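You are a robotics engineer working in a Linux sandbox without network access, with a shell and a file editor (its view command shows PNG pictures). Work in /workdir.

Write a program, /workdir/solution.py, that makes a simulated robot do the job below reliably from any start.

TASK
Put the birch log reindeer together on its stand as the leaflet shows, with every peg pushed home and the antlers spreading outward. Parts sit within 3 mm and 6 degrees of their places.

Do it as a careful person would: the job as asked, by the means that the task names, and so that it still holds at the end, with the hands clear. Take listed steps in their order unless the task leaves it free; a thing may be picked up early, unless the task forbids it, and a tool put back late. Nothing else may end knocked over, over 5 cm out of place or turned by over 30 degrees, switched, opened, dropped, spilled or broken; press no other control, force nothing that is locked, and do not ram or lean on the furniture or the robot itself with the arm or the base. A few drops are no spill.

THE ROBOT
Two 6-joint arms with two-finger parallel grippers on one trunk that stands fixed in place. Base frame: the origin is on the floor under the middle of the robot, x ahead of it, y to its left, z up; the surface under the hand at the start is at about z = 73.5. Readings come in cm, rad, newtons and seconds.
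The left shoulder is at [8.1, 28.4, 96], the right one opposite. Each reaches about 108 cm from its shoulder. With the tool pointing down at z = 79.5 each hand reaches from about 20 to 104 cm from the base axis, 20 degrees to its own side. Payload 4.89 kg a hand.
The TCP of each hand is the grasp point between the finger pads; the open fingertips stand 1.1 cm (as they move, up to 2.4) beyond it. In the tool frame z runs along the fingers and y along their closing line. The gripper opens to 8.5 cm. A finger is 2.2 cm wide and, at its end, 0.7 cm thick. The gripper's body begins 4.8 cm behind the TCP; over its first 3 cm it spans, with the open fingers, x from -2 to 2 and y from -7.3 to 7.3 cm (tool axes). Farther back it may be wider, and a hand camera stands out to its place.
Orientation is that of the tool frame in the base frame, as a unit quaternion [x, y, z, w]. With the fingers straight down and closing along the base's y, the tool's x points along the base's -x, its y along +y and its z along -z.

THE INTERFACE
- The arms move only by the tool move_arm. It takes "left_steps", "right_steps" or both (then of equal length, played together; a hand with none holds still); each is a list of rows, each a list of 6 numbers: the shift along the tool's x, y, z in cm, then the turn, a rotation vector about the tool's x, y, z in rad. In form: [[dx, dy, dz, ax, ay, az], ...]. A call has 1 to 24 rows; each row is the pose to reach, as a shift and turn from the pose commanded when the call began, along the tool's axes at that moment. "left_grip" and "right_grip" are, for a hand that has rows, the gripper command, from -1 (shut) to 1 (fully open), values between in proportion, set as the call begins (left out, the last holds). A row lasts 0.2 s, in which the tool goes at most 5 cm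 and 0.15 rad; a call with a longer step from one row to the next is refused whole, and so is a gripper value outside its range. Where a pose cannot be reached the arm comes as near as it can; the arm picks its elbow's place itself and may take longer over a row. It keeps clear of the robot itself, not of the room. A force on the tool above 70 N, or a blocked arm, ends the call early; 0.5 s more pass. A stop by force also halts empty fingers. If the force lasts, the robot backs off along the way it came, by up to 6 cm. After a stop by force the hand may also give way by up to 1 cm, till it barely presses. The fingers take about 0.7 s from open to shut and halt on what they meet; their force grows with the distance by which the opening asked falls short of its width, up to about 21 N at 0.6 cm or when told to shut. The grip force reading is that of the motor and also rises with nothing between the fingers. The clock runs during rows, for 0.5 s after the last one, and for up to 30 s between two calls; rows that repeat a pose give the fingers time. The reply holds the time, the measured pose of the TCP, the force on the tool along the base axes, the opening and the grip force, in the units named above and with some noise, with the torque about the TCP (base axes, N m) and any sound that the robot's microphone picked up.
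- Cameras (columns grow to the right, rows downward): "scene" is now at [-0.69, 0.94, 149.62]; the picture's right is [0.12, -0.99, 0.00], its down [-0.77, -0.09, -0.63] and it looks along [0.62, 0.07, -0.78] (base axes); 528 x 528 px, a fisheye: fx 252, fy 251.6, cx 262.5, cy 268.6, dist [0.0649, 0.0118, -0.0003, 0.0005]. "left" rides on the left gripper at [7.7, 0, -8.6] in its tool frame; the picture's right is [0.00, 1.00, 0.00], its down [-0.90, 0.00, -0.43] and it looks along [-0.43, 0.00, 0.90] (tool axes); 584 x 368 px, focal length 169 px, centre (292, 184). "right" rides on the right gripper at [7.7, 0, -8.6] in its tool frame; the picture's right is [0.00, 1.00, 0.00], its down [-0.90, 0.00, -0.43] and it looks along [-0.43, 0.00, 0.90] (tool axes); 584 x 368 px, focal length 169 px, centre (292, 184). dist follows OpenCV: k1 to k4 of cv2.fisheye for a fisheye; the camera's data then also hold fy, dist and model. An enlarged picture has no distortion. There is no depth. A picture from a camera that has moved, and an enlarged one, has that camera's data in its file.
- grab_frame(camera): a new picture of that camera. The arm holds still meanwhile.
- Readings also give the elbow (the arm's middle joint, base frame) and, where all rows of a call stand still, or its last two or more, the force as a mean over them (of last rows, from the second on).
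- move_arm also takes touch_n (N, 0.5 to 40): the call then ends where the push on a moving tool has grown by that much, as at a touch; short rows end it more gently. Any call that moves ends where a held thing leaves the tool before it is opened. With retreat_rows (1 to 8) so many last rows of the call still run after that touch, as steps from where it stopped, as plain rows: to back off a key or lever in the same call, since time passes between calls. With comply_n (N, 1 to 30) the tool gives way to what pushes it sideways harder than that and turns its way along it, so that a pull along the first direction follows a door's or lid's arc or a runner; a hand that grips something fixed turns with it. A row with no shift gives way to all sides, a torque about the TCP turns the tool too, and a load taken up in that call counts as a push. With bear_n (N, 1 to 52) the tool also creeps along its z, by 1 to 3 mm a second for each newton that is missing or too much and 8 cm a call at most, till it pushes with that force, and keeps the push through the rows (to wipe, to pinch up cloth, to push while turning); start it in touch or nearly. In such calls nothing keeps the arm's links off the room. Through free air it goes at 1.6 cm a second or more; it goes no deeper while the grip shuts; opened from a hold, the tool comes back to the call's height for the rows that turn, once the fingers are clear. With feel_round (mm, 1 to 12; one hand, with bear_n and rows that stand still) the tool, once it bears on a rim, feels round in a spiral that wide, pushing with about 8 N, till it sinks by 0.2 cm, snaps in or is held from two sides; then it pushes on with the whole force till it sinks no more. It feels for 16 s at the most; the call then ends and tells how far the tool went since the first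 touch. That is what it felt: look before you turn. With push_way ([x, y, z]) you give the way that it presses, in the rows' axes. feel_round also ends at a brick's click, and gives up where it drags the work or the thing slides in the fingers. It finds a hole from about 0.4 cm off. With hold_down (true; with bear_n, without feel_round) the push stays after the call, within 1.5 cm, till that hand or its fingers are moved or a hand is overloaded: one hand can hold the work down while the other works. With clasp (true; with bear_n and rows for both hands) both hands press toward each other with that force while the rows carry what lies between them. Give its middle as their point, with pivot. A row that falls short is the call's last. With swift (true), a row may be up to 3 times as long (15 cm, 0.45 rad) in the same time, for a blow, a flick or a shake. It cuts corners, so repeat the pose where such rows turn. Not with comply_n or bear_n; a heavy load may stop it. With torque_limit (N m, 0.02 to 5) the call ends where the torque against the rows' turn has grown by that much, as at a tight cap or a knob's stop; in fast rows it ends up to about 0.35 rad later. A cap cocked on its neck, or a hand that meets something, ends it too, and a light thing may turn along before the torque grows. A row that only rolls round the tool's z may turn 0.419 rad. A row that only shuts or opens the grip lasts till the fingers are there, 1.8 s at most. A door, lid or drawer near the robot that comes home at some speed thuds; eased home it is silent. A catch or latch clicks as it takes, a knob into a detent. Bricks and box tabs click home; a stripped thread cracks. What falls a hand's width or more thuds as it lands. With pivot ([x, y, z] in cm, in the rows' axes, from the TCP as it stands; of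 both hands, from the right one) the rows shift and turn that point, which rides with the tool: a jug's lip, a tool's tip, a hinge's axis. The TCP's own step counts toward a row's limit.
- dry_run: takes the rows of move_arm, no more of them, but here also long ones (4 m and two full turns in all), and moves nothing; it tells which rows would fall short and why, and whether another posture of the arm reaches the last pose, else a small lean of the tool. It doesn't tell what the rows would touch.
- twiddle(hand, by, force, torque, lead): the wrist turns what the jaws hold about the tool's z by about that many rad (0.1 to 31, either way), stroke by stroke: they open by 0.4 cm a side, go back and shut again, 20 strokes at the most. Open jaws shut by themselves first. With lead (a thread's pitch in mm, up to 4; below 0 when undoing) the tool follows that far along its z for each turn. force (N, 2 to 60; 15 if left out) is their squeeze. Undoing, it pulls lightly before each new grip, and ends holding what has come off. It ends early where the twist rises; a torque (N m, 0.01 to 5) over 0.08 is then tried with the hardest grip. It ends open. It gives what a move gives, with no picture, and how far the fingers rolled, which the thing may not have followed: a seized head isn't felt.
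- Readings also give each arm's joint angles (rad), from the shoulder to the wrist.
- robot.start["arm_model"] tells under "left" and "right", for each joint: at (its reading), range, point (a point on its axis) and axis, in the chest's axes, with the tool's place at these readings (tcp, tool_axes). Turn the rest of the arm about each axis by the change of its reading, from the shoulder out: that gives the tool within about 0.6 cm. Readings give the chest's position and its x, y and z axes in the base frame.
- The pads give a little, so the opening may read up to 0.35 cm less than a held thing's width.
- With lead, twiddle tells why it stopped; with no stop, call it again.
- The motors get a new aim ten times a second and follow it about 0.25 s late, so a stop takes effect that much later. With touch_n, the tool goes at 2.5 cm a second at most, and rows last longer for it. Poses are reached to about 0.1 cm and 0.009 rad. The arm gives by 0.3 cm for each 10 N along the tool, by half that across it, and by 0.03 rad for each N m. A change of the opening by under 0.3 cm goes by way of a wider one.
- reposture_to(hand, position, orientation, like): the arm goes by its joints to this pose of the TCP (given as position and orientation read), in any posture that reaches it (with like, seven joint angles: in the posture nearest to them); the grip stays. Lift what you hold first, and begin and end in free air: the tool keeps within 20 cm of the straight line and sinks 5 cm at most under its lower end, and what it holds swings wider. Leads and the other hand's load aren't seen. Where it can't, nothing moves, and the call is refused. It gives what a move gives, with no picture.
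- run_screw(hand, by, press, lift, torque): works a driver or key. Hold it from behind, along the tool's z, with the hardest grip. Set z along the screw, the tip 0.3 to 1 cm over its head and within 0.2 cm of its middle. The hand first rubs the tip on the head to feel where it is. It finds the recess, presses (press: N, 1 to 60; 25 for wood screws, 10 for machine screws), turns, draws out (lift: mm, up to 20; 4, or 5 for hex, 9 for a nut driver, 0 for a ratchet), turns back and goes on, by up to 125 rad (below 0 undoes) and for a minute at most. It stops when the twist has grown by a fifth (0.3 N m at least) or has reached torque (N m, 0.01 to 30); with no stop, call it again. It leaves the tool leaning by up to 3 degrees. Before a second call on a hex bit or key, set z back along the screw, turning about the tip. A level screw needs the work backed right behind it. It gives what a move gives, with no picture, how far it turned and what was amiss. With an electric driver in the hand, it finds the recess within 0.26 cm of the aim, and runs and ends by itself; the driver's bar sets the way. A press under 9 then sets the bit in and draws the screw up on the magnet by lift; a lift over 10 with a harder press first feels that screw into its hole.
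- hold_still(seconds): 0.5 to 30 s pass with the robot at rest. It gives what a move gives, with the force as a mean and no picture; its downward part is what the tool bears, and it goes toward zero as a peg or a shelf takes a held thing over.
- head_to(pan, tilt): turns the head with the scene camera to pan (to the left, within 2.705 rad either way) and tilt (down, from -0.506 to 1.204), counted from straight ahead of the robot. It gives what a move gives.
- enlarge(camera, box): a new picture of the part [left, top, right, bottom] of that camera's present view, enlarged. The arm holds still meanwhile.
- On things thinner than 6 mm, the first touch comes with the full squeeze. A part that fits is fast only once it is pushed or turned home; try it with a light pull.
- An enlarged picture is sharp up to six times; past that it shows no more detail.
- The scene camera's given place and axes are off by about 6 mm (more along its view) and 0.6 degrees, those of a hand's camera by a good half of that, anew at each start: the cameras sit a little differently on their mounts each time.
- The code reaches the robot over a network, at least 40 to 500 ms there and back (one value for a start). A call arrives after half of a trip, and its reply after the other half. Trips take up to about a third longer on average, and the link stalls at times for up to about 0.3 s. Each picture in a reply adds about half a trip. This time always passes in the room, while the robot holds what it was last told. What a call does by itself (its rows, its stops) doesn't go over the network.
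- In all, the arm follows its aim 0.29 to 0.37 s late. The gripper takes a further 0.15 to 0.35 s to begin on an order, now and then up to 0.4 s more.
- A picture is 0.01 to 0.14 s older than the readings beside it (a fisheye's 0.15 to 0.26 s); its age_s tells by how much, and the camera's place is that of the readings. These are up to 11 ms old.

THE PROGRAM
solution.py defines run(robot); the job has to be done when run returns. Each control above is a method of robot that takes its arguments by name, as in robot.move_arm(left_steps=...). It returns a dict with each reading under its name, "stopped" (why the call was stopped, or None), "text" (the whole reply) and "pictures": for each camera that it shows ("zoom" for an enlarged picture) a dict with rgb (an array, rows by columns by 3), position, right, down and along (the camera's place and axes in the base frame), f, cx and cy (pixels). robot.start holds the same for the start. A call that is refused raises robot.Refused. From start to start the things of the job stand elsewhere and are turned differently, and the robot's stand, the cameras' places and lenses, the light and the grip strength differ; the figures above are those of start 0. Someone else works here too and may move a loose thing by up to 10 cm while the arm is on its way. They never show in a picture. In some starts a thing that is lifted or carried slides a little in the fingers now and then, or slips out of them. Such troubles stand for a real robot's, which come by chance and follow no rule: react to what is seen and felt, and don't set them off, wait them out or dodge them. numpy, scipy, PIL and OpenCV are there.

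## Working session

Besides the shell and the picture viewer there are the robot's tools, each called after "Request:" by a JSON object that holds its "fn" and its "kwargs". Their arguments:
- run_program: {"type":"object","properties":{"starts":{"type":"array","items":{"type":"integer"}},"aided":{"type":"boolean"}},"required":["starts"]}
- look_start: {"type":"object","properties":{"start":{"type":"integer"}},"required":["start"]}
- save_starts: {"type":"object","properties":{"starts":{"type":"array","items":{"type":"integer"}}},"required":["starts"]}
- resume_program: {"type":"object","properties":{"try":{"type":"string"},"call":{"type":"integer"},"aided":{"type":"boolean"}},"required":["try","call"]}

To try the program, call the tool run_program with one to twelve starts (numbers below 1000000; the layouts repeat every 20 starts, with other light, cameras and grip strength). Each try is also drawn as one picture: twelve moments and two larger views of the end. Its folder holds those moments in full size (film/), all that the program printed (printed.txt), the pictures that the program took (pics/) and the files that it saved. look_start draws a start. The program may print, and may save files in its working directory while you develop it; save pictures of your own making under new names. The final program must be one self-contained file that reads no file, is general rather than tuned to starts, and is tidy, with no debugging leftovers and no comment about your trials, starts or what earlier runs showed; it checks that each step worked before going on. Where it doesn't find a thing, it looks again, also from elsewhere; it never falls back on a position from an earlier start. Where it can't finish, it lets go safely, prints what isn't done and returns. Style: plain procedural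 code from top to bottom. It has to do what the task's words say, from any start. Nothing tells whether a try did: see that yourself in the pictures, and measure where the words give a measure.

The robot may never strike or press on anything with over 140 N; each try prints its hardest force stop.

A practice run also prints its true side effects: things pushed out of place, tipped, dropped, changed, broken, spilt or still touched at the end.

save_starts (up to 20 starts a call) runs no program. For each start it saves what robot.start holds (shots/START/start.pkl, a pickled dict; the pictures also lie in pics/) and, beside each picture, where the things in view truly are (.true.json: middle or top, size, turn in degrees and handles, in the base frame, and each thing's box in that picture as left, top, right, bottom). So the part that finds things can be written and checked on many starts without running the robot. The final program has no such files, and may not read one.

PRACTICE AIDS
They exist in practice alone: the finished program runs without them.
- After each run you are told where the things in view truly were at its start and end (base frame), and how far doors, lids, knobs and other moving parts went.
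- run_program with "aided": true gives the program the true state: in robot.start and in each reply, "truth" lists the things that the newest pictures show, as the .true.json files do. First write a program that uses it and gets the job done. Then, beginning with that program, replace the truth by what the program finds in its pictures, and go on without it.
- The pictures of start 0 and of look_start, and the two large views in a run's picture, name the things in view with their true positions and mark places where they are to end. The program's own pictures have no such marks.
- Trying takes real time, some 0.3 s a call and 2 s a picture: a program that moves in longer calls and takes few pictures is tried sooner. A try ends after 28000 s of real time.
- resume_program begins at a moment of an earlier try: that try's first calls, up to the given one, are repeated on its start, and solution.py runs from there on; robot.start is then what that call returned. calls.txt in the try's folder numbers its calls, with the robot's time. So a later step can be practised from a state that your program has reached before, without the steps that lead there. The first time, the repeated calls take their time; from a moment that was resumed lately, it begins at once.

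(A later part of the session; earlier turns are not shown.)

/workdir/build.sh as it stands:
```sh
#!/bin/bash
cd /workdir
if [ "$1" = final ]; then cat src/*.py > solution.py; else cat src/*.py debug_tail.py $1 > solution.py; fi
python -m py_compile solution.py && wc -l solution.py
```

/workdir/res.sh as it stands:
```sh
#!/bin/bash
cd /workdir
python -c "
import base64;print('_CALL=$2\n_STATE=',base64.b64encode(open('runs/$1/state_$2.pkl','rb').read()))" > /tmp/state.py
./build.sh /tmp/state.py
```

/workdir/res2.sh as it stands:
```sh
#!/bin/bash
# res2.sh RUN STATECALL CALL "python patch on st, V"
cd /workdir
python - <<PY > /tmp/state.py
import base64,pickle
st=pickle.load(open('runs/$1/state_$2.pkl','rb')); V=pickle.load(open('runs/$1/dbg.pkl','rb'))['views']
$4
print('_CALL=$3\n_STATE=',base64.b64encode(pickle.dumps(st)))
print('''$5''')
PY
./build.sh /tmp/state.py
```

```bash
cd /workdir; ./fl 041_start61 200 300 | head -70; ./res2.sh 040_start71 110 110 "" "_STOP=1"
```

```text
#206 recover
#206 put_back
#206 push_home
#208 move right 1 {} [49.69 -32.49 87.58 -0.11 -0.11 -0.] w 0.81 
#208 watch left
#210 move left 20 {} [54.5 -12.97 84.39 0.23 -0.12 -20.15] w 8.52 
#213 fit0 leg [0, 1] 0.70 [49.62 -32.46 79.04 0.29 0.29 -90.07] d [0 0.04 -0.06 -0.46 -0.02 0.09]
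#218 move right 17 {'touch_n': 6.0} [49.56 -32.48 84.51 -0.57 -0.11 -0.] w 0.81 STOP 17 the force on the tool
#221 fit1 leg [2, 3] 0.73 [49.45 -32.53 76.01 -0.36 -0.12 -89.97] d [0.02 -0.01 -0.05 0.19 0.14 -0.09]
#221 let_go
#222 move right 1 {'right_grip': -0.43294117647058816} [49.55 -32.48 84.5 -0.57 -0.11 -0.] w 2.39 
#223 move right 9 {'touch_n': 5} [49.59 -32.44 90.03 -0.57 -0.11 -0.] w 2.39 
#223 withdraw
#224 move left 6 {'touch_n': 10} [54.59 -13.05 88.42 0.23 -0.12 -20.15] w 8.52 
#226 move left 20 {} [45.88 40.03 109.08 -0.34 -0.11 0.23] w 8.52 
#228 move right 7 {} [45.93 -39.92 108.83 0 0.23 0.] w 2.39 
#228 follow_stand
#229 fit2 stand [4] 0.82 [42.54 0.02 76.36 0 0 -90.04] d [-0.01 0.04 0 0 0 -0.02]
#229 seek_with body scene
#231 fit3 body [6] 0.78 [46.52 32.54 74.36 0 0 -155.6] d [-1.81 -0.48 -0.05 0 0 0.]
#231 seek_with neck scene
#233 fit4 neck [8] 0.68 [28.38 -29.21 75.36 0 0 51.08] d [-0.37 0.58 0.95 0 0 0.]
#233 seek_with head scene
#235 fit5 head [10] 0.86 [51.82 16.65 74.36 0 0 -16.32] d [-1.32 0.03 -0.05 0 0 0.]
#235 close_in_on leg 4
#235 look_down_on right leg 4
#237 move right 7 {} [50.82 -32.61 90.26 0.34 -0.11 0.] w 2.39 
#239 fit6 leg [11] 0.66 [49.43 -32.55 76.01 0.1 -0.11 -89.94] d [-0.04 -0.02 0 0.29 -0.14 0.06]
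#239 fit7 leg [11] 0.66 [49.44 -32.55 76.01 0.11 -0.12 -89.95] d [-0.03 -0.02 0 0.29 -0.15 0.05]
#239 mount leg 4
#240 move right 1 {'right_grip': -0.10588235294117643} [50.83 -32.63 90.25 0.34 -0.23 0.] w 3.83 
#242 move right 3 {} [49.37 -32.47 86.91 -0.23 -0.11 -0.] w 3.83 
#242 plan leg 4 right w1.60 open 3.8 lean 0 0 cost 0.0
#242 pick leg 4
#244 fit8 leg [11, 12] 0.66 [49.43 -32.54 76.02 0.13 -0.12 -89.51] d [-0.01 0.01 0.01 0.01 -0.02 0.43]
#244 fit9 leg [11, 12] 0.66 [49.43 -32.54 76.02 0.14 -0.13 -89.69] d [-0.01 0.01 0.01 0.01 -0.03 0.25]
#244 fit10 leg [12] 0.70 [49.42 -32.53 76.02 0.13 -0.12 -89.51] d [0 0.01 0 0 0 0.]
#245 move right 8 {'touch_n': 5} [49.3 -32.59 82.07 -0.23 -0.23 0.46] w 3.83 
#247 fit11 leg [11, 13] 0.72 [49.45 -32.55 75.97 0.13 -0.13 -88.48] d [0.02 -0.01 -0.05 -0.01 0 1.03]
#247 fit12 leg [13] 0.79 [49.44 -32.55 75.97 0.13 -0.13 -88.46] d [0 0 0 0 0 0.02]
#248 move right 1 {'right_grip': -1.0} [49.29 -32.59 82.06 -0.23 -0.23 0.46] w 1.55 
#249 move right 8 {'touch_n': 10} [49.27 -32.55 84.58 -0.23 -0.23 0.46] w 1.55 
#250 move right 4 {'touch_n': 10} [49.28 -32.63 86.82 -0.23 -0.23 0.46] w 1.55 
#250 push_home stand
#252 move right 17 {} [41.09 -3.92 85.66 0.23 0.11 -0.11] w 1.55 
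#252 watch left
#254 move left 13 {} [52.14 12.97 84.26 0.35 0.35 -40.13] w 8.52 
#257 fit13 leg [14, 15] 0.68 [41.23 -3.91 79.56 0.29 0.37 -90.57] d [-0.16 -0.01 0.05 -0.17 -0.13 0.5]
#257 fit14 stand [14, 15] 0.71 [42.52 -0.01 76.36 0 0 -90.02] d [-0.03 0.01 0 0 0 0.]
#262 move right 16 {'touch_n': 6.0} [41.22 -4.04 82.46 -0.34 0.11 0.34] w 1.55 
#265 fit15 leg [16, 17] 0.73 [41.34 -4.07 76.35 -0.13 -0.01 -89.96] d [0.01 0.01 -0.01 0 0 -0.14]
#265 let_go
#266 move right 1 {'right_grip': -0.24705882352941178} [41.2 -4.04 82.46 -0.34 0.11 0.34] w 3.16 
#267 move right 9 {'touch_n': 5} [41.22 -4.02 87.62 -0.34 0.11 0.34] w 3.16 
#270 fit16 leg [18, 19] 0.66 [41.36 -4.02 76.38 0.71 0.07 -88.99] d [-0.01 -0.01 0.01 0.5 -0.4 1.03]
#270 fit17 leg [18, 19] 0.66 [41.36 -4.02 76.38 0.71 0.07 -88.97] d [-0.01 -0.01 0.01 0.5 -0.4 1.05]
#270 sits leg 4 True [0.01 -0.01 0.01 0.4 0.5 1.03] plan [0.01 -0.01 0.01 0.4 0.5 1.03]
#270 end
2055 solution.py
```

Request:
{"fn": "resume_program", "kwargs": {"try": "040_start71", "call": 110}}

```text
start 71: the program ran to its end; ended at 190 s after 60 calls; force stops 0; side effects: none; picture: runs/042_start71/film.png
truly, at the start (base frame, cm): birch leg middle [54.5, -22.5, 79.0], turned -90.0 degrees; birch leg middle [54.5, -27.5, 79.0], turned -90.0 degrees; birch leg middle [54.5, -32.5, 79.0], turned -90.0 degrees; birch leg middle [54.5, -37.5, 79.0], turned -90.0 degrees; birch log body middle [52.6, 9.8, 77.4], turned 163.0 degrees; reindeer neck middle [42.4, -43.2, 76.6], turned 98.0 degrees; birch log head middle [30.4, 23.9, 76.0], turned 88.0 degrees; antler middle [38.4, -30.5, 78.3], turned 90.0 degrees; antler middle [42.7, -35.5, 78.3], turned -90.0 degrees; reindeer nose middle [40.6, 26.2, 76.7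], turned 90.0 degrees; leaflet middle [72.9, -5.0, 87.7], turned -90.0 degrees; oval log stand middle [47.5, -5.0, 75.4], turned -90.0 degrees; reindeer project board middle [54.3, -5.0, 75.6], turned -90.0 degrees
truly, at the end (base frame, cm): birch leg middle [48.7, -1.0, 79.4], turned -166.0 degrees; birch leg middle [54.5, -27.5, 79.0], turned -90.0 degrees; birch leg middle [54.5, -32.5, 79.0], turned -90.0 degrees; birch leg middle [54.5, -37.5, 79.0], turned -90.0 degrees; birch log body middle [52.6, 9.8, 77.4], turned 163.0 degrees; reindeer neck middle [42.4, -43.2, 76.6], turned 98.0 degrees; birch log head middle [30.4, 23.9, 76.0], turned 88.0 degrees; antler middle [38.4, -30.5, 78.3], turned 90.0 degrees; reindeer nose middle [40.6, 26.2, 76.7], turned 90.0 degrees; oval log stand middle [47.5, -5.0, 75.4], turned -90.0 degrees; reindeer project board middle [54.3, -5.0, 75.6], turned -90.0 degrees; leaflet middle [72.9, -5.0, 87.7], turned -90.0 degrees
stop
```

```bash
cd /workdir; ./lg 042_start71 | grep -v fit | head -30; ./res.sh 040_start67 552
```

```text
 113.7 62 #110 close_in_on leg 1
 113.7 62 #110 look_down_on right leg 1
 118.0 65 #114 look_down_on right leg 1
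 125.8 72 #119 depth leg 1 0.75 [[0.1, 8.3], [0.0, 8.0]] base 29
 125.8 72 #119 inspect
 125.8 72 #119 close_in_on leg 1
 125.8 72 #119 look_down_on right leg 1
 130.2 75 #123 look_down_on right leg 1
 137.9 81 #128 depth leg 1 0.76 [[0.0, 2.5], [0.1, 3.2]] base 31
 137.9 81 #128 mount leg 1
 145.3 84 #131 plan leg 1 right w1.60 open 2.3 lean 45 45 cost 14.2
 145.3 84 #131 pick leg 1
 154.1 91 #138 push_home stand
 158.6 95 #140 watch left
 183.8 119 #164 let_go
 189.8 123 #169 sits leg 1 True [0. -0. -0.01 0.12 0.11 1.21] plan [0. -0. -0.01 0.12 0.11 1.21]
 189.8 123 #169 end
2054 solution.py
```

Request:
{"fn": "resume_program", "kwargs": {"try": "040_start67", "call": 552, "aided": true}}

```text
start 67: the program ran to its end; ended at 1125 s after 227 calls; force stops 0; side effects: none; picture: runs/043_start67/film.png
truly, at the start (base frame, cm): birch leg middle [49.5, -7.5, 79.0], turned -90.0 degrees; birch leg middle [49.5, -12.5, 79.0], turned -90.0 degrees; birch leg middle [49.5, -17.5, 79.0], turned -90.0 degrees; birch leg middle [49.5, -22.5, 79.0], turned -90.0 degrees; birch log body middle [54.1, 39.4, 77.4], turned 118.0 degrees; reindeer neck middle [51.0, -27.1, 76.6], turned -80.0 degrees; birch log head middle [38.3, 34.0, 76.0], turned 86.0 degrees; antler middle [33.4, -15.5, 78.3], turned 90.0 degrees; antler middle [37.7, -20.5, 78.3], turned -90.0 degrees; reindeer nose middle [35.6, 41.2, 76.7], turned 90.0 degrees; leaflet middle [67.9, 10.0, 87.7], turned -90.0 degrees; reindeer project board middle [49.3, 10.0, 75.6], turned -90.0 degrees; oval log stand middle [42.6, 10.0, 75.4], turned -90.0 degrees; big lime striped ribbon spool middle [79.8, -49.0, 76.8], turned -90.0 degrees
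truly, at the end (base frame, cm): birch leg middle [43.7, 6.0, 79.4], turned -88.0 degrees; birch leg middle [41.4, 14.0, 79.4], turned -91.0 degrees; birch leg middle [41.4, 6.0, 79.4], turned -89.0 degrees; birch log body middle [42.5, 9.6, 85.4], turned -90.0 degrees; reindeer neck middle [42.5, 14.3, 87.8], turned -91.0 degrees; birch log head middle [42.6, 14.8, 90.6], turned -92.0 degrees; antler middle [39.7, 13.3, 94.8], turned 88.0 degrees; antler middle [45.4, 13.1, 94.8], turned -92.0 degrees; reindeer nose middle [42.6, 18.0, 90.3], turned 141.0 degrees
The reindeer is complete.
```

```bash
cd /workdir; ./dr 043; ./lg 043_start67 | grep -v "fit\|rec none" | head -70 | cut -c1-120; cp -r src src_043; python -m pyflakes solution.py 2>&1 | head; awk 'length>130' src/*.py | wc -l
```

```text
== 043_start67
523 #589 depth first antler 0.73 [[0.3, 0.5], [0.2, 0.2]] base 65
523 #589 FOUND first antler [47.42 -8.87 78.08] off 0.0 tilt 177/177
550 #606 depth first antler 0.72 [[0.1, 0.3], [0.3, 0.6]] base 65
550 #606 FOUND first antler [47.42 -8.86 78.11] off 0.0 tilt 177/177
550 #606 turn_over first antler
603 #633 depth first antler 0.64 [[0.1, 0.7], [0.1, 0.6]] base 31
603 #633 FOUND first antler [50.19 30.58 76.35] off 0.2 tilt 96/96
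788 #778 end
 732.9 442 #552 close_in_on first antler
 732.9 442 #552 look_down_on left first antler
 738.7 450 #556 look_down_on left first antler
 753.7 459 #562 look_down_on right first antler
 758.1 465 #566 withdraw
 765.5 469 #568 seek_with first antler scene
 765.5 482 #572 look_down_on left
 777.5 485 #574 seek_with first antler left
 794.7 505 #581 look_down_on right first antler
 799.4 513 #585 look_down_on right first antler
 809.1 523 #589 depth first antler 0.73 [[0.3, 0.5], [0.2, 0.2]] base 65
 809.1 523 #589 FOUND first antler [47.42 -8.87 78.08] off 0.0 tilt 177/177
 809.1 523 #589 inspect
 809.1 523 #589 watch left
 817.6 527 #591 watch right
 821.4 530 #596 sits head True [-0.01 0.09 -0.01 -0.03 -0.05 -0.23] plan [0.07 0.1 -0.01 -0.03 -0.05 -0.23]
 821.4 530 #596 close_in_on first antler
 825.1 532 #598 look_down_on right first antler
 828.9 539 #602 look_down_on right first antler
 838.4 550 #606 depth first antler 0.72 [[0.1, 0.3], [0.3, 0.6]] base 65
 838.4 550 #606 FOUND first antler [47.42 -8.86 78.11] off 0.0 tilt 177/177
 838.4 550 #606 mount first antler
 838.4 550 #606 plan first antler None
 838.4 550 #606 turn_over first antler
 838.4 550 #606 plan first antler None
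 862.3 565 #612 plan first antler left w0.60 open 2.8 lean 3 3 cost 60.1
 862.3 565 #612 pick first antler
 880.8 584 #622 lower_and_let_go
 883.6 588 #623 let_go
 888.4 592 #625 close_in_on first antler
 888.4 592 #625 look_down_on left first antler
 893.2 596 #629 look_down_on left first antler
 897.7 603 #633 depth first antler 0.64 [[0.1, 0.7], [0.1, 0.6]] base 31
 897.7 603 #633 FOUND first antler [50.19 30.58 76.35] off 0.2 tilt 96/96
 897.7 603 #633 mount first antler
 908.6 609 #636 plan first antler left w0.60 open 2.8 lean 36 60 cost 16.9
 908.6 609 #636 pick first antler
 918.4 617 #643 push_home head
 925.4 623 #646 watch right
 941.0 646 #659 let_go
 947.9 651 #664 sits first antler True [0.02 -0.01 -0. 0.46 4.59 -0.17] plan [0.04 -0.09 -0.02 0.46 4.59 -0.17]
 947.9 651 #664 close_in_on second antler
 953.4 654 #666 look_down_on right second antler
 956.7 656 #670 mount second antler
 960.2 658 #673 plan second antler right w0.60 open 2.8 lean 2 0 cost 0.0
 960.2 658 #673 pick second antler
 972.2 668 #681 push_home head
 977.4 673 #683 watch left
 992.8 695 #696 let_go
 999.4 701 #701 sits second antler True [0.01 -0. -0. 0.08 4.33 -0.61] plan [-0.01 -0.01 0.01 0.08 4.33 -0.61]
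 999.4 701 #701 close_in_on nose
1005.4 704 #703 look_down_on left nose
1009.7 708 #707 mount nose
1014.1 710 #710 plan nose left w1.80 open 4.0 lean 0 0 cost 1.0
1014.1 710 #710 pick nose
1026.6 717 #718 push_home head
1030.1 720 #720 watch right
1053.5 749 #740 let_go
1061.5 754 #746 sits nose True [-0.06 -0.02 0.02 0. -0. -0.] plan [-0.13 0.13 -0.05 0. -0. -0.]
1061.5 754 #746 inspect
1061.5 754 #746 watch left
1071.4 759 #749 watch right
1074.3 762 #754 sits nose True [-0.05 -0.02 0.02 0. -0. -0.] plan [-0.12 0.13 -0.05 0. -0. -0.]
1074.3 762 #754 watch left
1086.8 767 #758 watch right
1096.8 773 #764 sits second antler True [0.01 -0. 0.04 0.65 4.38 -1.23] plan [-0. 0.06 0.01 0.65 4.38 -1.23]
1096.8 773 #764 watch left
1109.5 779 #768 watch right
1112.7 782 #773 sits first antler True [0.02 -0. 0.03 0.27 4.36 -2.04] plan [0.03 -0.08 -0.01 0.27 4.36 -2.04]
1112.7 782 #773 square_head
python3.13: No module named pyflakes
4
```

```bash
cd /workdir; ./build.sh
```

```text
2052 solution.py
```

Request:
{"fn": "run_program", "kwargs": {"starts": [140,141,142,143,144,145,146,147,148,149,150,151]}}

```text
start 140: the program ran to its end; ended at 620 s after 492 calls; force stops 0; side effects: none; picture: runs/044_start140/film.png
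truly, at the start (base frame, cm): birch leg middle [49.5, -7.5, 79.0], turned -90.0 degrees; birch leg middle [49.5, -12.5, 79.0], turned -90.0 degrees; birch leg middle [49.5, -17.5, 79.0], turned -90.0 degrees; birch leg middle [49.5, -22.5, 79.0], turned -90.0 degrees; birch log body middle [55.7, 41.9, 77.4], turned 66.0 degrees; reindeer neck middle [30.6, -27.6, 76.6], turned 95.0 degrees; birch log head middle [46.3, 27.2, 76.0], turned 121.0 degrees; antler middle [33.4, -15.5, 78.3], turned 90.0 degrees; antler middle [37.7, -20.5, 78.3], turned -90.0 degrees; reindeer nose middle [35.6, 41.2, 76.7], turned 90.0 degrees; leaflet middle [67.9, 10.0, 87.7], turned -90.0 degrees; reindeer project board middle [49.3, 10.0, 75.6], turned -90.0 degrees; oval log stand middle [42.6, 10.0, 75.4], turned -90.0 degrees
truly, at the end (base frame, cm): birch leg middle [43.7, 14.0, 79.4], turned -90.0 degrees; birch leg middle [43.7, 6.0, 79.4], turned -90.0 degrees; birch leg middle [41.4, 14.0, 79.4], turned -90.0 degrees; birch leg middle [41.4, 6.0, 79.4], turned -89.0 degrees; birch log body middle [42.5, 9.6, 85.4], turned -90.0 degrees; reindeer neck middle [42.5, 14.3, 87.8], turned 180.0 degrees; birch log head middle [42.5, 14.8, 90.6], turned -90.0 degrees; antler middle [39.6, 13.2, 94.8], turned 90.0 degrees; antler middle [45.3, 13.3, 94.8], turned -90.0 degrees; reindeer nose middle [42.5, 18.0, 90.3], turned 71.0 degrees
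The reindeer is complete.

start 141: the program ran to its end; ended at 673 s after 542 calls; force stops 0; side effects: none; picture: runs/044_start141/film.png
truly, at the start (base frame, cm): birch leg middle [49.6, -17.5, 79.0], turned -90.0 degrees; birch leg middle [49.6, -22.5, 79.0], turned -90.0 degrees; birch leg middle [49.6, -27.5, 79.0], turned -90.0 degrees; birch leg middle [49.6, -32.5, 79.0], turned -90.0 degrees; birch log body middle [46.2, 32.4, 77.4], turned -156.0 degrees; reindeer neck middle [28.4, -29.2, 76.6], turned 141.0 degrees; birch log head middle [51.8, 16.6, 76.0], turned -16.0 degrees; antler middle [33.4, -25.5, 78.3], turned 90.0 degrees; antler middle [37.7, -30.5, 78.3], turned -90.0 degrees; reindeer nose middle [35.5, 31.2, 76.7], turned 90.0 degrees; leaflet middle [67.9, 0.0, 87.7], turned -90.0 degrees; big lime striped ribbon spool middle [79.8, -59.0, 76.8], turned -90.0 degrees; oval log stand middle [42.5, 0.0, 75.4], turned -90.0 degrees; reindeer project board middle [49.3, 0.0, 75.6], turned -90.0 degrees
truly, at the end (base frame, cm): birch leg middle [43.8, 3.9, 79.4], turned -92.0 degrees; birch leg middle [43.7, -4.1, 79.4], turned -89.0 degrees; birch leg middle [41.4, 3.9, 79.4], turned -88.0 degrees; birch leg middle [41.4, -4.1, 79.4], turned -91.0 degrees; birch log body middle [42.6, -0.5, 85.4], turned -90.0 degrees; reindeer neck middle [42.6, 4.2, 87.8], turned -178.0 degrees; birch log head middle [42.6, 4.7, 90.6], turned -89.0 degrees; antler middle [39.8, 3.0, 94.8], turned 91.0 degrees; antler middle [45.5, 3.1, 94.8], turned -89.0 degrees; reindeer nose middle [42.5, 7.9, 90.3], turned 151.0 degrees
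The reindeer is complete.

start 142: the program ran to its end; ended at 724 s after 508 calls; force stops 0; side effects: none; picture: runs/044_start142/film.png
truly, at the start (base frame, cm): birch leg middle [54.6, -22.5, 79.0], turned -90.0 degrees; birch leg middle [54.6, -27.5, 79.0], turned -90.0 degrees; birch leg middle [54.6, -32.5, 79.0], turned -90.0 degrees; birch leg middle [54.6, -37.5, 79.0], turned -90.0 degrees; birch log body middle [40.6, 37.0, 77.4], turned 52.0 degrees; reindeer neck middle [44.8, -23.8, 76.6], turned -21.0 degrees; birch log head middle [34.4, -8.9, 76.0], turned -5.0 degrees; antler middle [38.4, -30.5, 78.3], turned 90.0 degrees; antler middle [42.7, -35.5, 78.3], turned -90.0 degrees; reindeer nose middle [40.5, 26.2, 76.7], turned 90.0 degrees; leaflet middle [72.9, -5.0, 87.7], turned -90.0 degrees; oval log stand middle [47.5, -5.0, 75.4], turned -90.0 degrees; reindeer project board middle [54.3, -5.0, 75.6], turned -90.0 degrees
truly, at the end (base frame, cm): birch leg middle [48.7, -1.0, 79.4], turned -90.0 degrees; birch leg middle [48.7, -9.0, 79.4], turned -89.0 degrees; birch leg middle [46.4, -1.0, 79.4], turned -89.0 degrees; birch leg middle [46.4, -9.0, 79.4], turned -89.0 degrees; birch log body middle [47.6, -5.4, 85.4], turned -90.0 degrees; reindeer neck middle [47.6, -0.7, 87.8], turned -1.0 degrees; birch log head middle [47.6, -0.2, 90.6], turned -91.0 degrees; antler middle [44.7, -1.8, 94.8], turned 89.0 degrees; antler middle [50.4, -1.9, 94.8], turned -91.0 degrees; reindeer nose middle [47.6, 3.0, 90.3], turned 140.0 degrees
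Setback: the neck has moved.
The reindeer is complete.

start 143: the program ran to its end; ended at 679 s after 549 calls; force stops 0; side effects: none; picture: runs/044_start143/film.png
truly, at the start (base frame, cm): birch leg middle [54.5, -22.5, 79.0], turned -90.0 degrees; birch leg middle [54.5, -27.5, 79.0], turned -90.0 degrees; birch leg middle [54.5, -32.5, 79.0], turned -90.0 degrees; birch leg middle [54.5, -37.5, 79.0], turned -90.0 degrees; birch log body middle [31.9, 29.4, 77.4], turned 106.0 degrees; reindeer neck middle [60.5, -42.8, 76.6], turned -151.0 degrees; birch log head middle [29.7, 15.6, 76.0], turned 153.0 degrees; antler middle [38.4, -30.5, 78.3], turned 90.0 degrees; antler middle [42.7, -35.5, 78.3], turned -90.0 degrees; reindeer nose middle [40.6, 26.2, 76.7], turned 90.0 degrees; leaflet middle [72.9, -5.0, 87.7], turned -90.0 degrees; oval log stand middle [47.5, -5.0, 75.4], turned -90.0 degrees; big lime striped ribbon spool middle [84.8, -64.0, 76.8], turned -90.0 degrees; reindeer project board middle [54.3, -5.0, 75.6], turned -90.0 degrees
truly, at the end (base frame, cm): birch leg middle [48.7, -1.0, 79.4], turned -89.0 degrees; birch leg middle [48.7, -9.0, 79.4], turned -89.0 degrees; birch leg middle [46.4, -1.0, 79.4], turned -89.0 degrees; birch leg middle [46.4, -9.0, 79.4], turned -90.0 degrees; birch log body middle [47.5, -5.4, 85.4], turned -90.0 degrees; reindeer neck middle [47.5, -0.7, 87.8], turned -90.0 degrees; birch log head middle [47.5, -0.2, 90.6], turned -92.0 degrees; antler middle [44.7, -1.7, 94.8], turned 88.0 degrees; antler middle [50.3, -1.9, 94.8], turned -92.0 degrees; reindeer nose middle [47.6, 3.0, 90.3], turned 122.0 degrees
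The reindeer is complete.

start 144: the program ran to its end; ended at 685 s after 546 calls; force stops 0; side effects: none; picture: runs/044_start144/film.png
truly, at the start (base frame, cm): birch leg middle [49.5, -12.5, 79.0], turned -90.0 degrees; birch leg middle [49.5, -17.5, 79.0], turned -90.0 degrees; birch leg middle [49.5, -22.5, 79.0], turned -90.0 degrees; birch leg middle [49.5, -27.5, 79.0], turned -90.0 degrees; birch log body middle [46.2, 40.4, 77.4], turned -91.0 degrees; reindeer neck middle [59.0, -29.6, 76.6], turned 179.0 degrees; birch log head middle [27.5, 17.9, 76.0], turned -164.0 degrees; antler middle [33.4, -20.5, 78.3], turned 90.0 degrees; antler middle [37.7, -25.5, 78.3], turned -90.0 degrees; reindeer nose middle [35.6, 36.2, 76.7], turned 90.0 degrees; leaflet middle [67.9, 5.0, 87.7], turned -90.0 degrees; reindeer project board middle [49.3, 5.0, 75.6], turned -90.0 degrees; oval log stand middle [42.6, 5.0, 75.4], turned -90.0 degrees; big lime striped ribbon spool middle [79.8, -54.0, 76.8], turned -90.0 degrees
truly, at the end (base frame, cm): birch leg middle [43.7, 9.0, 79.4], turned -91.0 degrees; birch leg middle [43.7, 1.0, 79.4], turned -94.0 degrees; birch leg middle [41.4, 9.0, 79.4], turned -91.0 degrees; birch leg middle [41.4, 1.0, 79.4], turned -118.0 degrees; birch log body middle [42.5, 4.6, 85.4], turned -91.0 degrees; reindeer neck middle [42.6, 9.2, 87.8], turned 180.0 degrees; birch log head middle [42.6, 9.7, 90.6], turned -90.0 degrees; antler middle [39.7, 8.1, 94.8], turned 90.0 degrees; antler middle [45.4, 8.1, 94.8], turned -90.0 degrees; reindeer nose middle [42.6, 12.9, 90.3], turned 48.0 degrees
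The reindeer is complete.

start 145: the program ran to its end; ended at 631 s after 515 calls; force stops 0; side effects: none; picture: runs/044_start145/film.png
truly, at the start (base frame, cm): birch leg middle [54.6, -12.5, 79.0], turned -90.0 degrees; birch leg middle [54.6, -17.5, 79.0], turned -90.0 degrees; birch leg middle [54.6, -22.5, 79.0], turned -90.0 degrees; birch leg middle [54.6, -27.5, 79.0], turned -90.0 degrees; birch log body middle [52.0, 24.9, 77.4], turned -14.0 degrees; reindeer neck middle [43.9, -8.3, 76.6], turned 91.0 degrees; birch log head middle [35.8, -6.2, 76.0], turned 28.0 degrees; antler middle [38.4, -20.5, 78.3], turned 90.0 degrees; antler middle [42.7, -25.5, 78.3], turned -90.0 degrees; reindeer nose middle [40.5, 36.2, 76.7], turned 90.0 degrees; oval log stand middle [47.5, 5.0, 75.4], turned -90.0 degrees; leaflet middle [72.9, 5.0, 87.7], turned -90.0 degrees; reindeer project board middle [54.3, 5.0, 75.6], turned -90.0 degrees
truly, at the end (base frame, cm): birch leg middle [48.7, 9.0, 79.4], turned -90.0 degrees; birch leg middle [48.7, 0.9, 79.4], turned -89.0 degrees; birch leg middle [46.4, 9.0, 79.4], turned -91.0 degrees; birch leg middle [46.4, 1.0, 79.4], turned -92.0 degrees; birch log body middle [47.6, 4.6, 85.4], turned -90.0 degrees; reindeer neck middle [47.6, 9.2, 87.8], turned 91.0 degrees; birch log head middle [47.6, 9.7, 90.6], turned -88.0 degrees; antler middle [44.8, 8.2, 94.8], turned 92.0 degrees; antler middle [50.5, 8.4, 94.8], turned -88.0 degrees; reindeer nose middle [47.5, 13.0, 90.3], turned 106.0 degrees
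The reindeer is complete.

start 146: the program ran to its end; ended at 680 s after 535 calls; force stops 0; side effects: none; picture: runs/044_start146/film.png
truly, at the start (base frame, cm): birch leg middle [49.6, -12.5, 79.0], turned -90.0 degrees; birch leg middle [49.6, -17.5, 79.0], turned -90.0 degrees; birch leg middle [49.6, -22.5, 79.0], turned -90.0 degrees; birch leg middle [49.6, -27.5, 79.0], turned -90.0 degrees; birch log body middle [53.1, 34.6, 77.4], turned 121.0 degrees; reindeer neck middle [31.0, 17.9, 76.6], turned 127.0 degrees; birch log head middle [28.3, -3.9, 76.0], turned 166.0 degrees; antler middle [33.4, -20.5, 78.3], turned 90.0 degrees; antler middle [37.7, -25.5, 78.3], turned -90.0 degrees; reindeer nose middle [35.5, 36.2, 76.7], turned 90.0 degrees; leaflet middle [67.9, 5.0, 87.7], turned -90.0 degrees; oval log stand middle [42.5, 5.0, 75.4], turned -90.0 degrees; reindeer project board middle [49.3, 5.0, 75.6], turned -90.0 degrees; big lime striped ribbon spool middle [79.8, -54.0, 76.8], turned -90.0 degrees
truly, at the end (base frame, cm): birch leg middle [43.7, 9.0, 79.4], turned -88.0 degrees; birch leg middle [43.7, 1.0, 79.4], turned -90.0 degrees; birch leg middle [41.4, 9.0, 79.4], turned -87.0 degrees; birch leg middle [41.4, 1.0, 79.4], turned -92.0 degrees; birch log body middle [42.5, 4.6, 85.4], turned -90.0 degrees; reindeer neck middle [42.5, 9.3, 87.8], turned 0.0 degrees; birch log head middle [42.5, 9.8, 90.6], turned -90.0 degrees; antler middle [39.6, 8.2, 94.8], turned 90.0 degrees; antler middle [45.3, 8.2, 94.8], turned -90.0 degrees; reindeer nose middle [42.5, 13.0, 90.3], turned 54.0 degrees
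The reindeer is complete.

start 147: the program ran to its end; ended at 640 s after 503 calls; force stops 0; side effects: none; picture: runs/044_start147/film.png
truly, at the start (base frame, cm): birch leg middle [49.5, -7.5, 79.0], turned -90.0 degrees; birch leg middle [49.5, -12.5, 79.0], turned -90.0 degrees; birch leg middle [49.5, -17.5, 79.0], turned -90.0 degrees; birch leg middle [49.5, -22.5, 79.0], turned -90.0 degrees; birch log body middle [54.1, 39.4, 77.4], turned 118.0 degrees; reindeer neck middle [51.0, -27.1, 76.6], turned -80.0 degrees; birch log head middle [38.3, 34.0, 76.0], turned 86.0 degrees; antler middle [33.4, -15.5, 78.3], turned 90.0 degrees; antler middle [37.7, -20.5, 78.3], turned -90.0 degrees; reindeer nose middle [35.6, 41.2, 76.7], turned 90.0 degrees; leaflet middle [67.9, 10.0, 87.7], turned -90.0 degrees; reindeer project board middle [49.3, 10.0, 75.6], turned -90.0 degrees; oval log stand middle [42.6, 10.0, 75.4], turned -90.0 degrees
truly, at the end (base frame, cm): birch leg middle [43.7, 14.0, 79.4], turned -91.0 degrees; birch leg middle [43.7, 6.0, 79.4], turned -90.0 degrees; birch leg middle [41.4, 14.0, 79.4], turned -88.0 degrees; birch leg middle [41.4, 6.0, 79.4], turned -90.0 degrees; birch log body middle [42.5, 9.7, 85.4], turned -90.0 degrees; reindeer neck middle [42.5, 14.3, 87.8], turned 0.0 degrees; birch log head middle [42.5, 14.8, 90.6], turned -90.0 degrees; antler middle [39.7, 13.3, 94.8], turned 90.0 degrees; antler middle [45.4, 13.3, 94.8], turned -90.0 degrees; reindeer nose middle [42.6, 18.1, 90.3], turned 26.0 degrees
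The reindeer is complete.

start 148: the program ran to its end; ended at 896 s after 566 calls; force stops 0; side effects: none; picture: runs/044_start148/film.png
truly, at the start (base frame, cm): birch leg middle [49.6, -12.5, 79.0], turned -90.0 degrees; birch leg middle [49.6, -17.5, 79.0], turned -90.0 degrees; birch leg middle [49.6, -22.5, 79.0], turned -90.0 degrees; birch leg middle [49.6, -27.5, 79.0], turned -90.0 degrees; birch log body middle [35.5, 25.0, 77.4], turned -65.0 degrees; reindeer neck middle [27.0, -13.2, 76.6], turned 125.0 degrees; birch log head middle [29.3, 7.2, 76.0], turned -15.0 degrees; antler middle [33.4, -20.5, 78.3], turned 90.0 degrees; antler middle [37.7, -25.5, 78.3], turned -90.0 degrees; leaflet middle [67.9, 5.0, 87.7], turned -90.0 degrees; big lime striped ribbon spool middle [79.8, -54.0, 76.8], turned -90.0 degrees; reindeer project board middle [49.3, 5.0, 75.6], turned -90.0 degrees; oval log stand middle [42.5, 5.0, 75.4], turned -90.0 degrees
truly, at the end (base frame, cm): birch leg middle [43.7, 9.0, 79.4], turned -77.0 degrees; birch leg middle [43.7, 1.0, 79.4], turned -74.0 degrees; birch leg middle [41.4, 9.0, 79.4], turned -90.0 degrees; birch leg middle [41.4, 1.0, 79.4], turned -69.0 degrees; birch log body middle [42.5, 4.6, 85.4], turned -90.0 degrees; reindeer neck middle [42.5, 9.3, 87.8], turned -180.0 degrees; birch log head middle [42.5, 9.8, 90.6], turned -89.0 degrees; antler middle [39.6, 8.2, 94.8], turned 91.0 degrees; antler middle [45.3, 8.2, 94.8], turned -89.0 degrees; reindeer nose middle [42.4, 13.0, 90.3], turned 169.0 degrees
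The reindeer is complete.

start 149: the program ran to its end; ended at 593 s after 489 calls; force stops 0; side effects: none; picture: runs/044_start149/film.png
truly, at the start (base frame, cm): birch leg middle [49.5, -17.5, 79.0], turned -90.0 degrees; birch leg middle [49.5, -22.5, 79.0], turned -90.0 degrees; birch leg middle [49.5, -27.5, 79.0], turned -90.0 degrees; birch leg middle [49.5, -32.5, 79.0], turned -90.0 degrees; birch log body middle [54.8, 30.6, 77.4], turned -33.0 degrees; reindeer neck middle [45.8, -21.2, 76.6], turned 88.0 degrees; birch log head middle [26.4, -2.5, 76.0], turned 67.0 degrees; antler middle [33.4, -25.5, 78.3], turned 90.0 degrees; antler middle [37.7, -30.5, 78.3], turned -90.0 degrees; reindeer nose middle [35.6, 31.2, 76.7], turned 90.0 degrees; leaflet middle [67.9, 0.0, 87.7], turned -90.0 degrees; reindeer project board middle [49.3, 0.0, 75.6], turned -90.0 degrees; oval log stand middle [42.5, 0.0, 75.4], turned -90.0 degrees; big lime striped ribbon spool middle [79.8, -59.0, 76.8], turned -90.0 degrees
truly, at the end (base frame, cm): birch leg middle [43.7, 4.0, 79.4], turned -90.0 degrees; birch leg middle [43.7, -4.0, 79.4], turned -93.0 degrees; birch leg middle [41.4, 4.0, 79.4], turned -91.0 degrees; birch leg middle [41.4, -4.0, 79.4], turned -91.0 degrees; birch log body middle [42.6, -0.4, 85.4], turned -90.0 degrees; reindeer neck middle [42.6, 4.2, 87.8], turned 90.0 degrees; birch log head middle [42.6, 4.7, 90.6], turned -90.0 degrees; antler middle [39.7, 3.1, 94.8], turned 90.0 degrees; antler middle [45.4, 3.1, 94.8], turned -90.0 degrees; reindeer nose middle [42.6, 7.9, 90.3], turned 64.0 degrees
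The reindeer is complete.

start 150: the program ran to its end; ended at 695 s after 542 calls; force stops 0; side effects: none; picture: runs/044_start150/film.png
truly, at the start (base frame, cm): birch leg middle [49.5, -7.5, 79.0], turned -90.0 degrees; birch leg middle [49.5, -12.5, 79.0], turned -90.0 degrees; birch leg middle [49.5, -17.5, 79.0], turned -90.0 degrees; birch leg middle [49.5, -22.5, 79.0], turned -90.0 degrees; birch log body middle [48.4, 42.1, 77.4], turned 153.0 degrees; reindeer neck middle [39.8, -16.1, 76.6], turned 8.0 degrees; birch log head middle [32.2, 6.9, 76.0], turned 84.0 degrees; antler middle [33.4, -15.5, 78.3], turned 90.0 degrees; antler middle [37.7, -20.5, 78.3], turned -90.0 degrees; leaflet middle [67.9, 10.0, 87.7], turned -90.0 degrees; big lime striped ribbon spool middle [79.8, -49.0, 76.8], turned -90.0 degrees; reindeer project board middle [49.3, 10.0, 75.6], turned -90.0 degrees; oval log stand middle [42.6, 10.0, 75.4], turned -90.0 degrees
truly, at the end (base frame, cm): birch leg middle [43.7, 14.0, 79.4], turned -90.0 degrees; birch leg middle [43.6, 6.0, 79.4], turned -92.0 degrees; birch leg middle [41.4, 14.0, 79.4], turned -90.0 degrees; birch leg middle [41.3, 6.0, 79.4], turned -88.0 degrees; birch log body middle [42.5, 9.6, 85.4], turned -90.0 degrees; reindeer neck middle [42.5, 14.2, 87.8], turned 90.0 degrees; birch log head middle [42.5, 14.7, 90.6], turned -90.0 degrees; antler middle [39.7, 13.1, 94.8], turned 90.0 degrees; antler middle [45.4, 13.1, 94.8], turned -90.0 degrees; reindeer nose middle [42.6, 17.9, 90.3], turned 99.0 degrees
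The reindeer is complete.

start 151: the program ran to its end; ended at 846 s after 602 calls; force stops 0; side effects: none; picture: runs/044_start151/film.png
truly, at the start (base frame, cm): birch leg middle [54.6, -22.5, 79.0], turned -90.0 degrees; birch leg middle [54.6, -27.5, 79.0], turned -90.0 degrees; birch leg middle [54.6, -32.5, 79.0], turned -90.0 degrees; birch leg middle [54.6, -37.5, 79.0], turned -90.0 degrees; birch log body middle [52.6, 9.8, 77.4], turned 163.0 degrees; reindeer neck middle [42.4, -43.2, 76.6], turned 98.0 degrees; birch log head middle [30.4, 23.9, 76.0], turned 88.0 degrees; antler middle [38.4, -30.5, 78.3], turned 90.0 degrees; antler middle [42.7, -35.5, 78.3], turned -90.0 degrees; reindeer nose middle [40.5, 26.2, 76.7], turned 90.0 degrees; leaflet middle [72.9, -5.0, 87.7], turned -90.0 degrees; big lime striped ribbon spool middle [84.8, -64.0, 76.8], turned -90.0 degrees; reindeer project board middle [54.3, -5.0, 75.6], turned -90.0 degrees; oval log stand middle [47.5, -5.0, 75.4], turned -90.0 degrees
truly, at the end (base frame, cm): birch leg middle [48.7, -1.0, 79.4], turned -89.0 degrees; birch leg middle [48.7, -9.0, 79.4], turned -91.0 degrees; birch leg middle [46.4, -1.0, 79.4], turned -80.0 degrees; birch leg middle [46.4, -9.0, 79.4], turned -79.0 degrees; birch log body middle [47.5, -5.4, 85.4], turned -90.0 degrees; reindeer neck middle [47.5, -0.8, 87.8], turned 179.0 degrees; birch log head middle [47.5, -0.3, 90.6], turned -91.0 degrees; antler middle [44.7, -1.9, 94.8], turned 89.0 degrees; antler middle [50.4, -1.9, 94.8], turned -91.0 degrees; reindeer nose middle [47.6, 2.9, 90.3], turned 78.0 degrees
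Setback: there is no way to carry the head to its place.
Setback: the head has left the fingers.
The reindeer is complete.
```

```bash
cd /workdir; ./sm 044; grep " plan " runs/044_start148/log.txt | grep -v sits| cut -c1-100; n=$(grep "no way to carry" runs/044_start151/log.txt | head -1 | awk '{print substr($3,2)}'); ./fl 044_start151 $((n-20)) $((n+12))
```

```text
044_start140 13 ok
 620.4 633 #492 end
044_start141 13 ok
 673.2 725 #542 end
044_start142 13 ok
 382.2 350 #271 !! pick the neck has moved
 723.8 722 #508 end
044_start143 13 ok
 678.6 749 #549 end
044_start144 13 ok
 685.4 733 #546 end
044_start145 13 ok
 630.5 670 #515 end
044_start146 13 ok
 680.1 703 #535 end
044_start147 13 ok
 640.0 663 #503 end
044_start148 13 ok
 895.9 865 #566 end
044_start149 13 ok
 592.9 628 #489 end
044_start150 13 ok
 694.7 721 #542 end
044_start151 15 ok
 433.9 412 #323 !! carry_to there is no way to carry the head to its place
 505.8 480 #371 !! carry_to the head has left the fingers
 845.8 846 #602 end
 130.5   108 #87 plan leg 1 right w1.60 open 3.8 lean 0 0 cost 0.0
 198.2   166 #130 plan leg 2 right w1.60 open 3.8 lean 0 0 cost 0.0
 276.7   241 #180 plan leg 3 right w1.60 open 3.8 lean 0 0 cost 0.0
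 412.7   384 #271 plan leg 4 right w1.60 open 3.8 lean 0 0 cost 0.0
 478.6   443 #311 plan body left w5.40 open 7.6 lean 0 0 cost 0.6
 537.5   500 #347 plan neck right w2.30 open 4.5 lean 0 0 cost 0.6
 603.7   562 #387 plan head left w4.00 open 6.2 lean 0 0 cost 0.7
 663.9   632 #425 plan first antler right w0.60 open 2.8 lean 0 0 cost 0.0
 727.3   700 #462 plan second antler right w0.60 open 2.8 lean 2 0 cost 0.0
 790.9   779 #499 plan nose left w1.80 open 4.0 lean 1 0 cost 1.0
#303 move right 1 {'right_grip': -0.08235294117647063} [47.43 -0.77 89.67 -0.23 0.11 14.14] w 3.97 
#304 move right 9 {'touch_n': 5} [47.43 -0.74 95.16 -0.23 0.11 14.14] w 3.97 
#307 fit80 body [80, 81] 0.68 [47.53 -5.02 82.35 -0.07 0.12 -89.89] d [0.03 -0.01 -0.04 0.03 0.12 0.15]
#307 fit81 neck [80, 81] 0.69 [47.52 -0.73 86.65 0.36 -0.2 -89.83] d [-0.01 -0.01 0.02 0.1 -0.35 0.21]
#307 sits neck True [0.01 -0.01 0.02 0.35 0.1 0.21] plan [0.02 0.02 -0.02 0.35 0.1 0.21]
#307 close_in_on head
#309 move right 16 {} [45.91 -44.94 109.08 0.23 0.11 -0.11] w 3.97 
#309 look_down_on left head
#311 move left 14 {} [29.94 24.98 87.19 0.14 0.14 119.84] w 7.05 
#313 fit82 head [82] 0.79 [30.39 23.9 74.39 0 0 87.8] d [-0.04 -0.01 -1.65 0 0 0.]
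#313 mount head
#314 move left 1 {'left_grip': 0.45882352941176485} [29.96 24.97 87.19 0.14 0.14 119.84] w 6.27 
#316 move left 4 {} [30.5 24.05 81.96 0.38 -0.13 87.73] w 6.26 
#316 plan head left w4.00 open 6.2 lean 0 0 cost 0.6
#316 pick head
#318 fit83 head [82, 83] 0.79 [30.39 23.91 74.36 0.17 -0.07 87.81] d [0 0.01 -0.03 0.16 0.06 0.]
#318 fit84 head [83] 0.79 [30.39 23.91 74.36 0.17 -0.07 87.81] d [0 0 0 0 0 0.01]
#319 move left 8 {'touch_n': 5} [30.25 23.95 76.98 -0.25 -0.13 87.73] w 6.26 
#321 fit85 head [82, 84] 0.78 [30.38 23.92 74.35 0.1 -0.01 87.8] d [-0.01 0.01 -0.01 -0.08 0 -0.]
#321 fit86 head [84] 0.77 [30.38 23.92 74.35 0.1 -0.01 87.81] d [0 0 0 0 0 0.01]
#322 move left 1 {'left_grip': -1.0} [30.25 23.95 76.94 -0.25 -0.13 87.73] w 3.95 
#323 move left 4 {'touch_n': 10} [30.34 23.97 79.26 -0.25 -0.13 87.73] w 3.95 
#323 push_home neck
#323 !! carry_to there is no way to carry the head to its place
#323 recover
#323 put_back
#325 move left 15 {} [53.77 25.07 79.35 -0.11 -0.34 0.34] w 3.95 
#325 lower_and_let_go
#326 let_go
#327 move left 1 {'left_grip': 0.3176470588235294} [53.73 25.05 76.96 -0.11 -0.23 0.34] w 5.63 
#328 move left 9 {'touch_n': 5} [53.96 25.07 82.46 -0.11 -0.23 0.34] w 5.63 
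#328 withdraw
#329 move left 6 {'touch_n': 10} [53.89 25.02 86.37 -0.11 -0.23 0.34] w 5.63 
#331 move left 9 {} [46.28 35.01 109.23 -0.11 0.23 -0.23] w 5.63 
#331 follow_stand
#332 fit87 stand [85] 0.81 [47.52 -5.04 76.39 0 0 -90.09] d [0.02 -0.03 0 0 0 -0.05]
#332 seek_with head scene
#334 fit88 head [87] 0.84 [53.84 25.06 74.37 0.26 -0.42 0.27] d [-2.77 0.3 -0.07 0 0 0.]
#334 close_in_on head
#334 look_down_on left head
```

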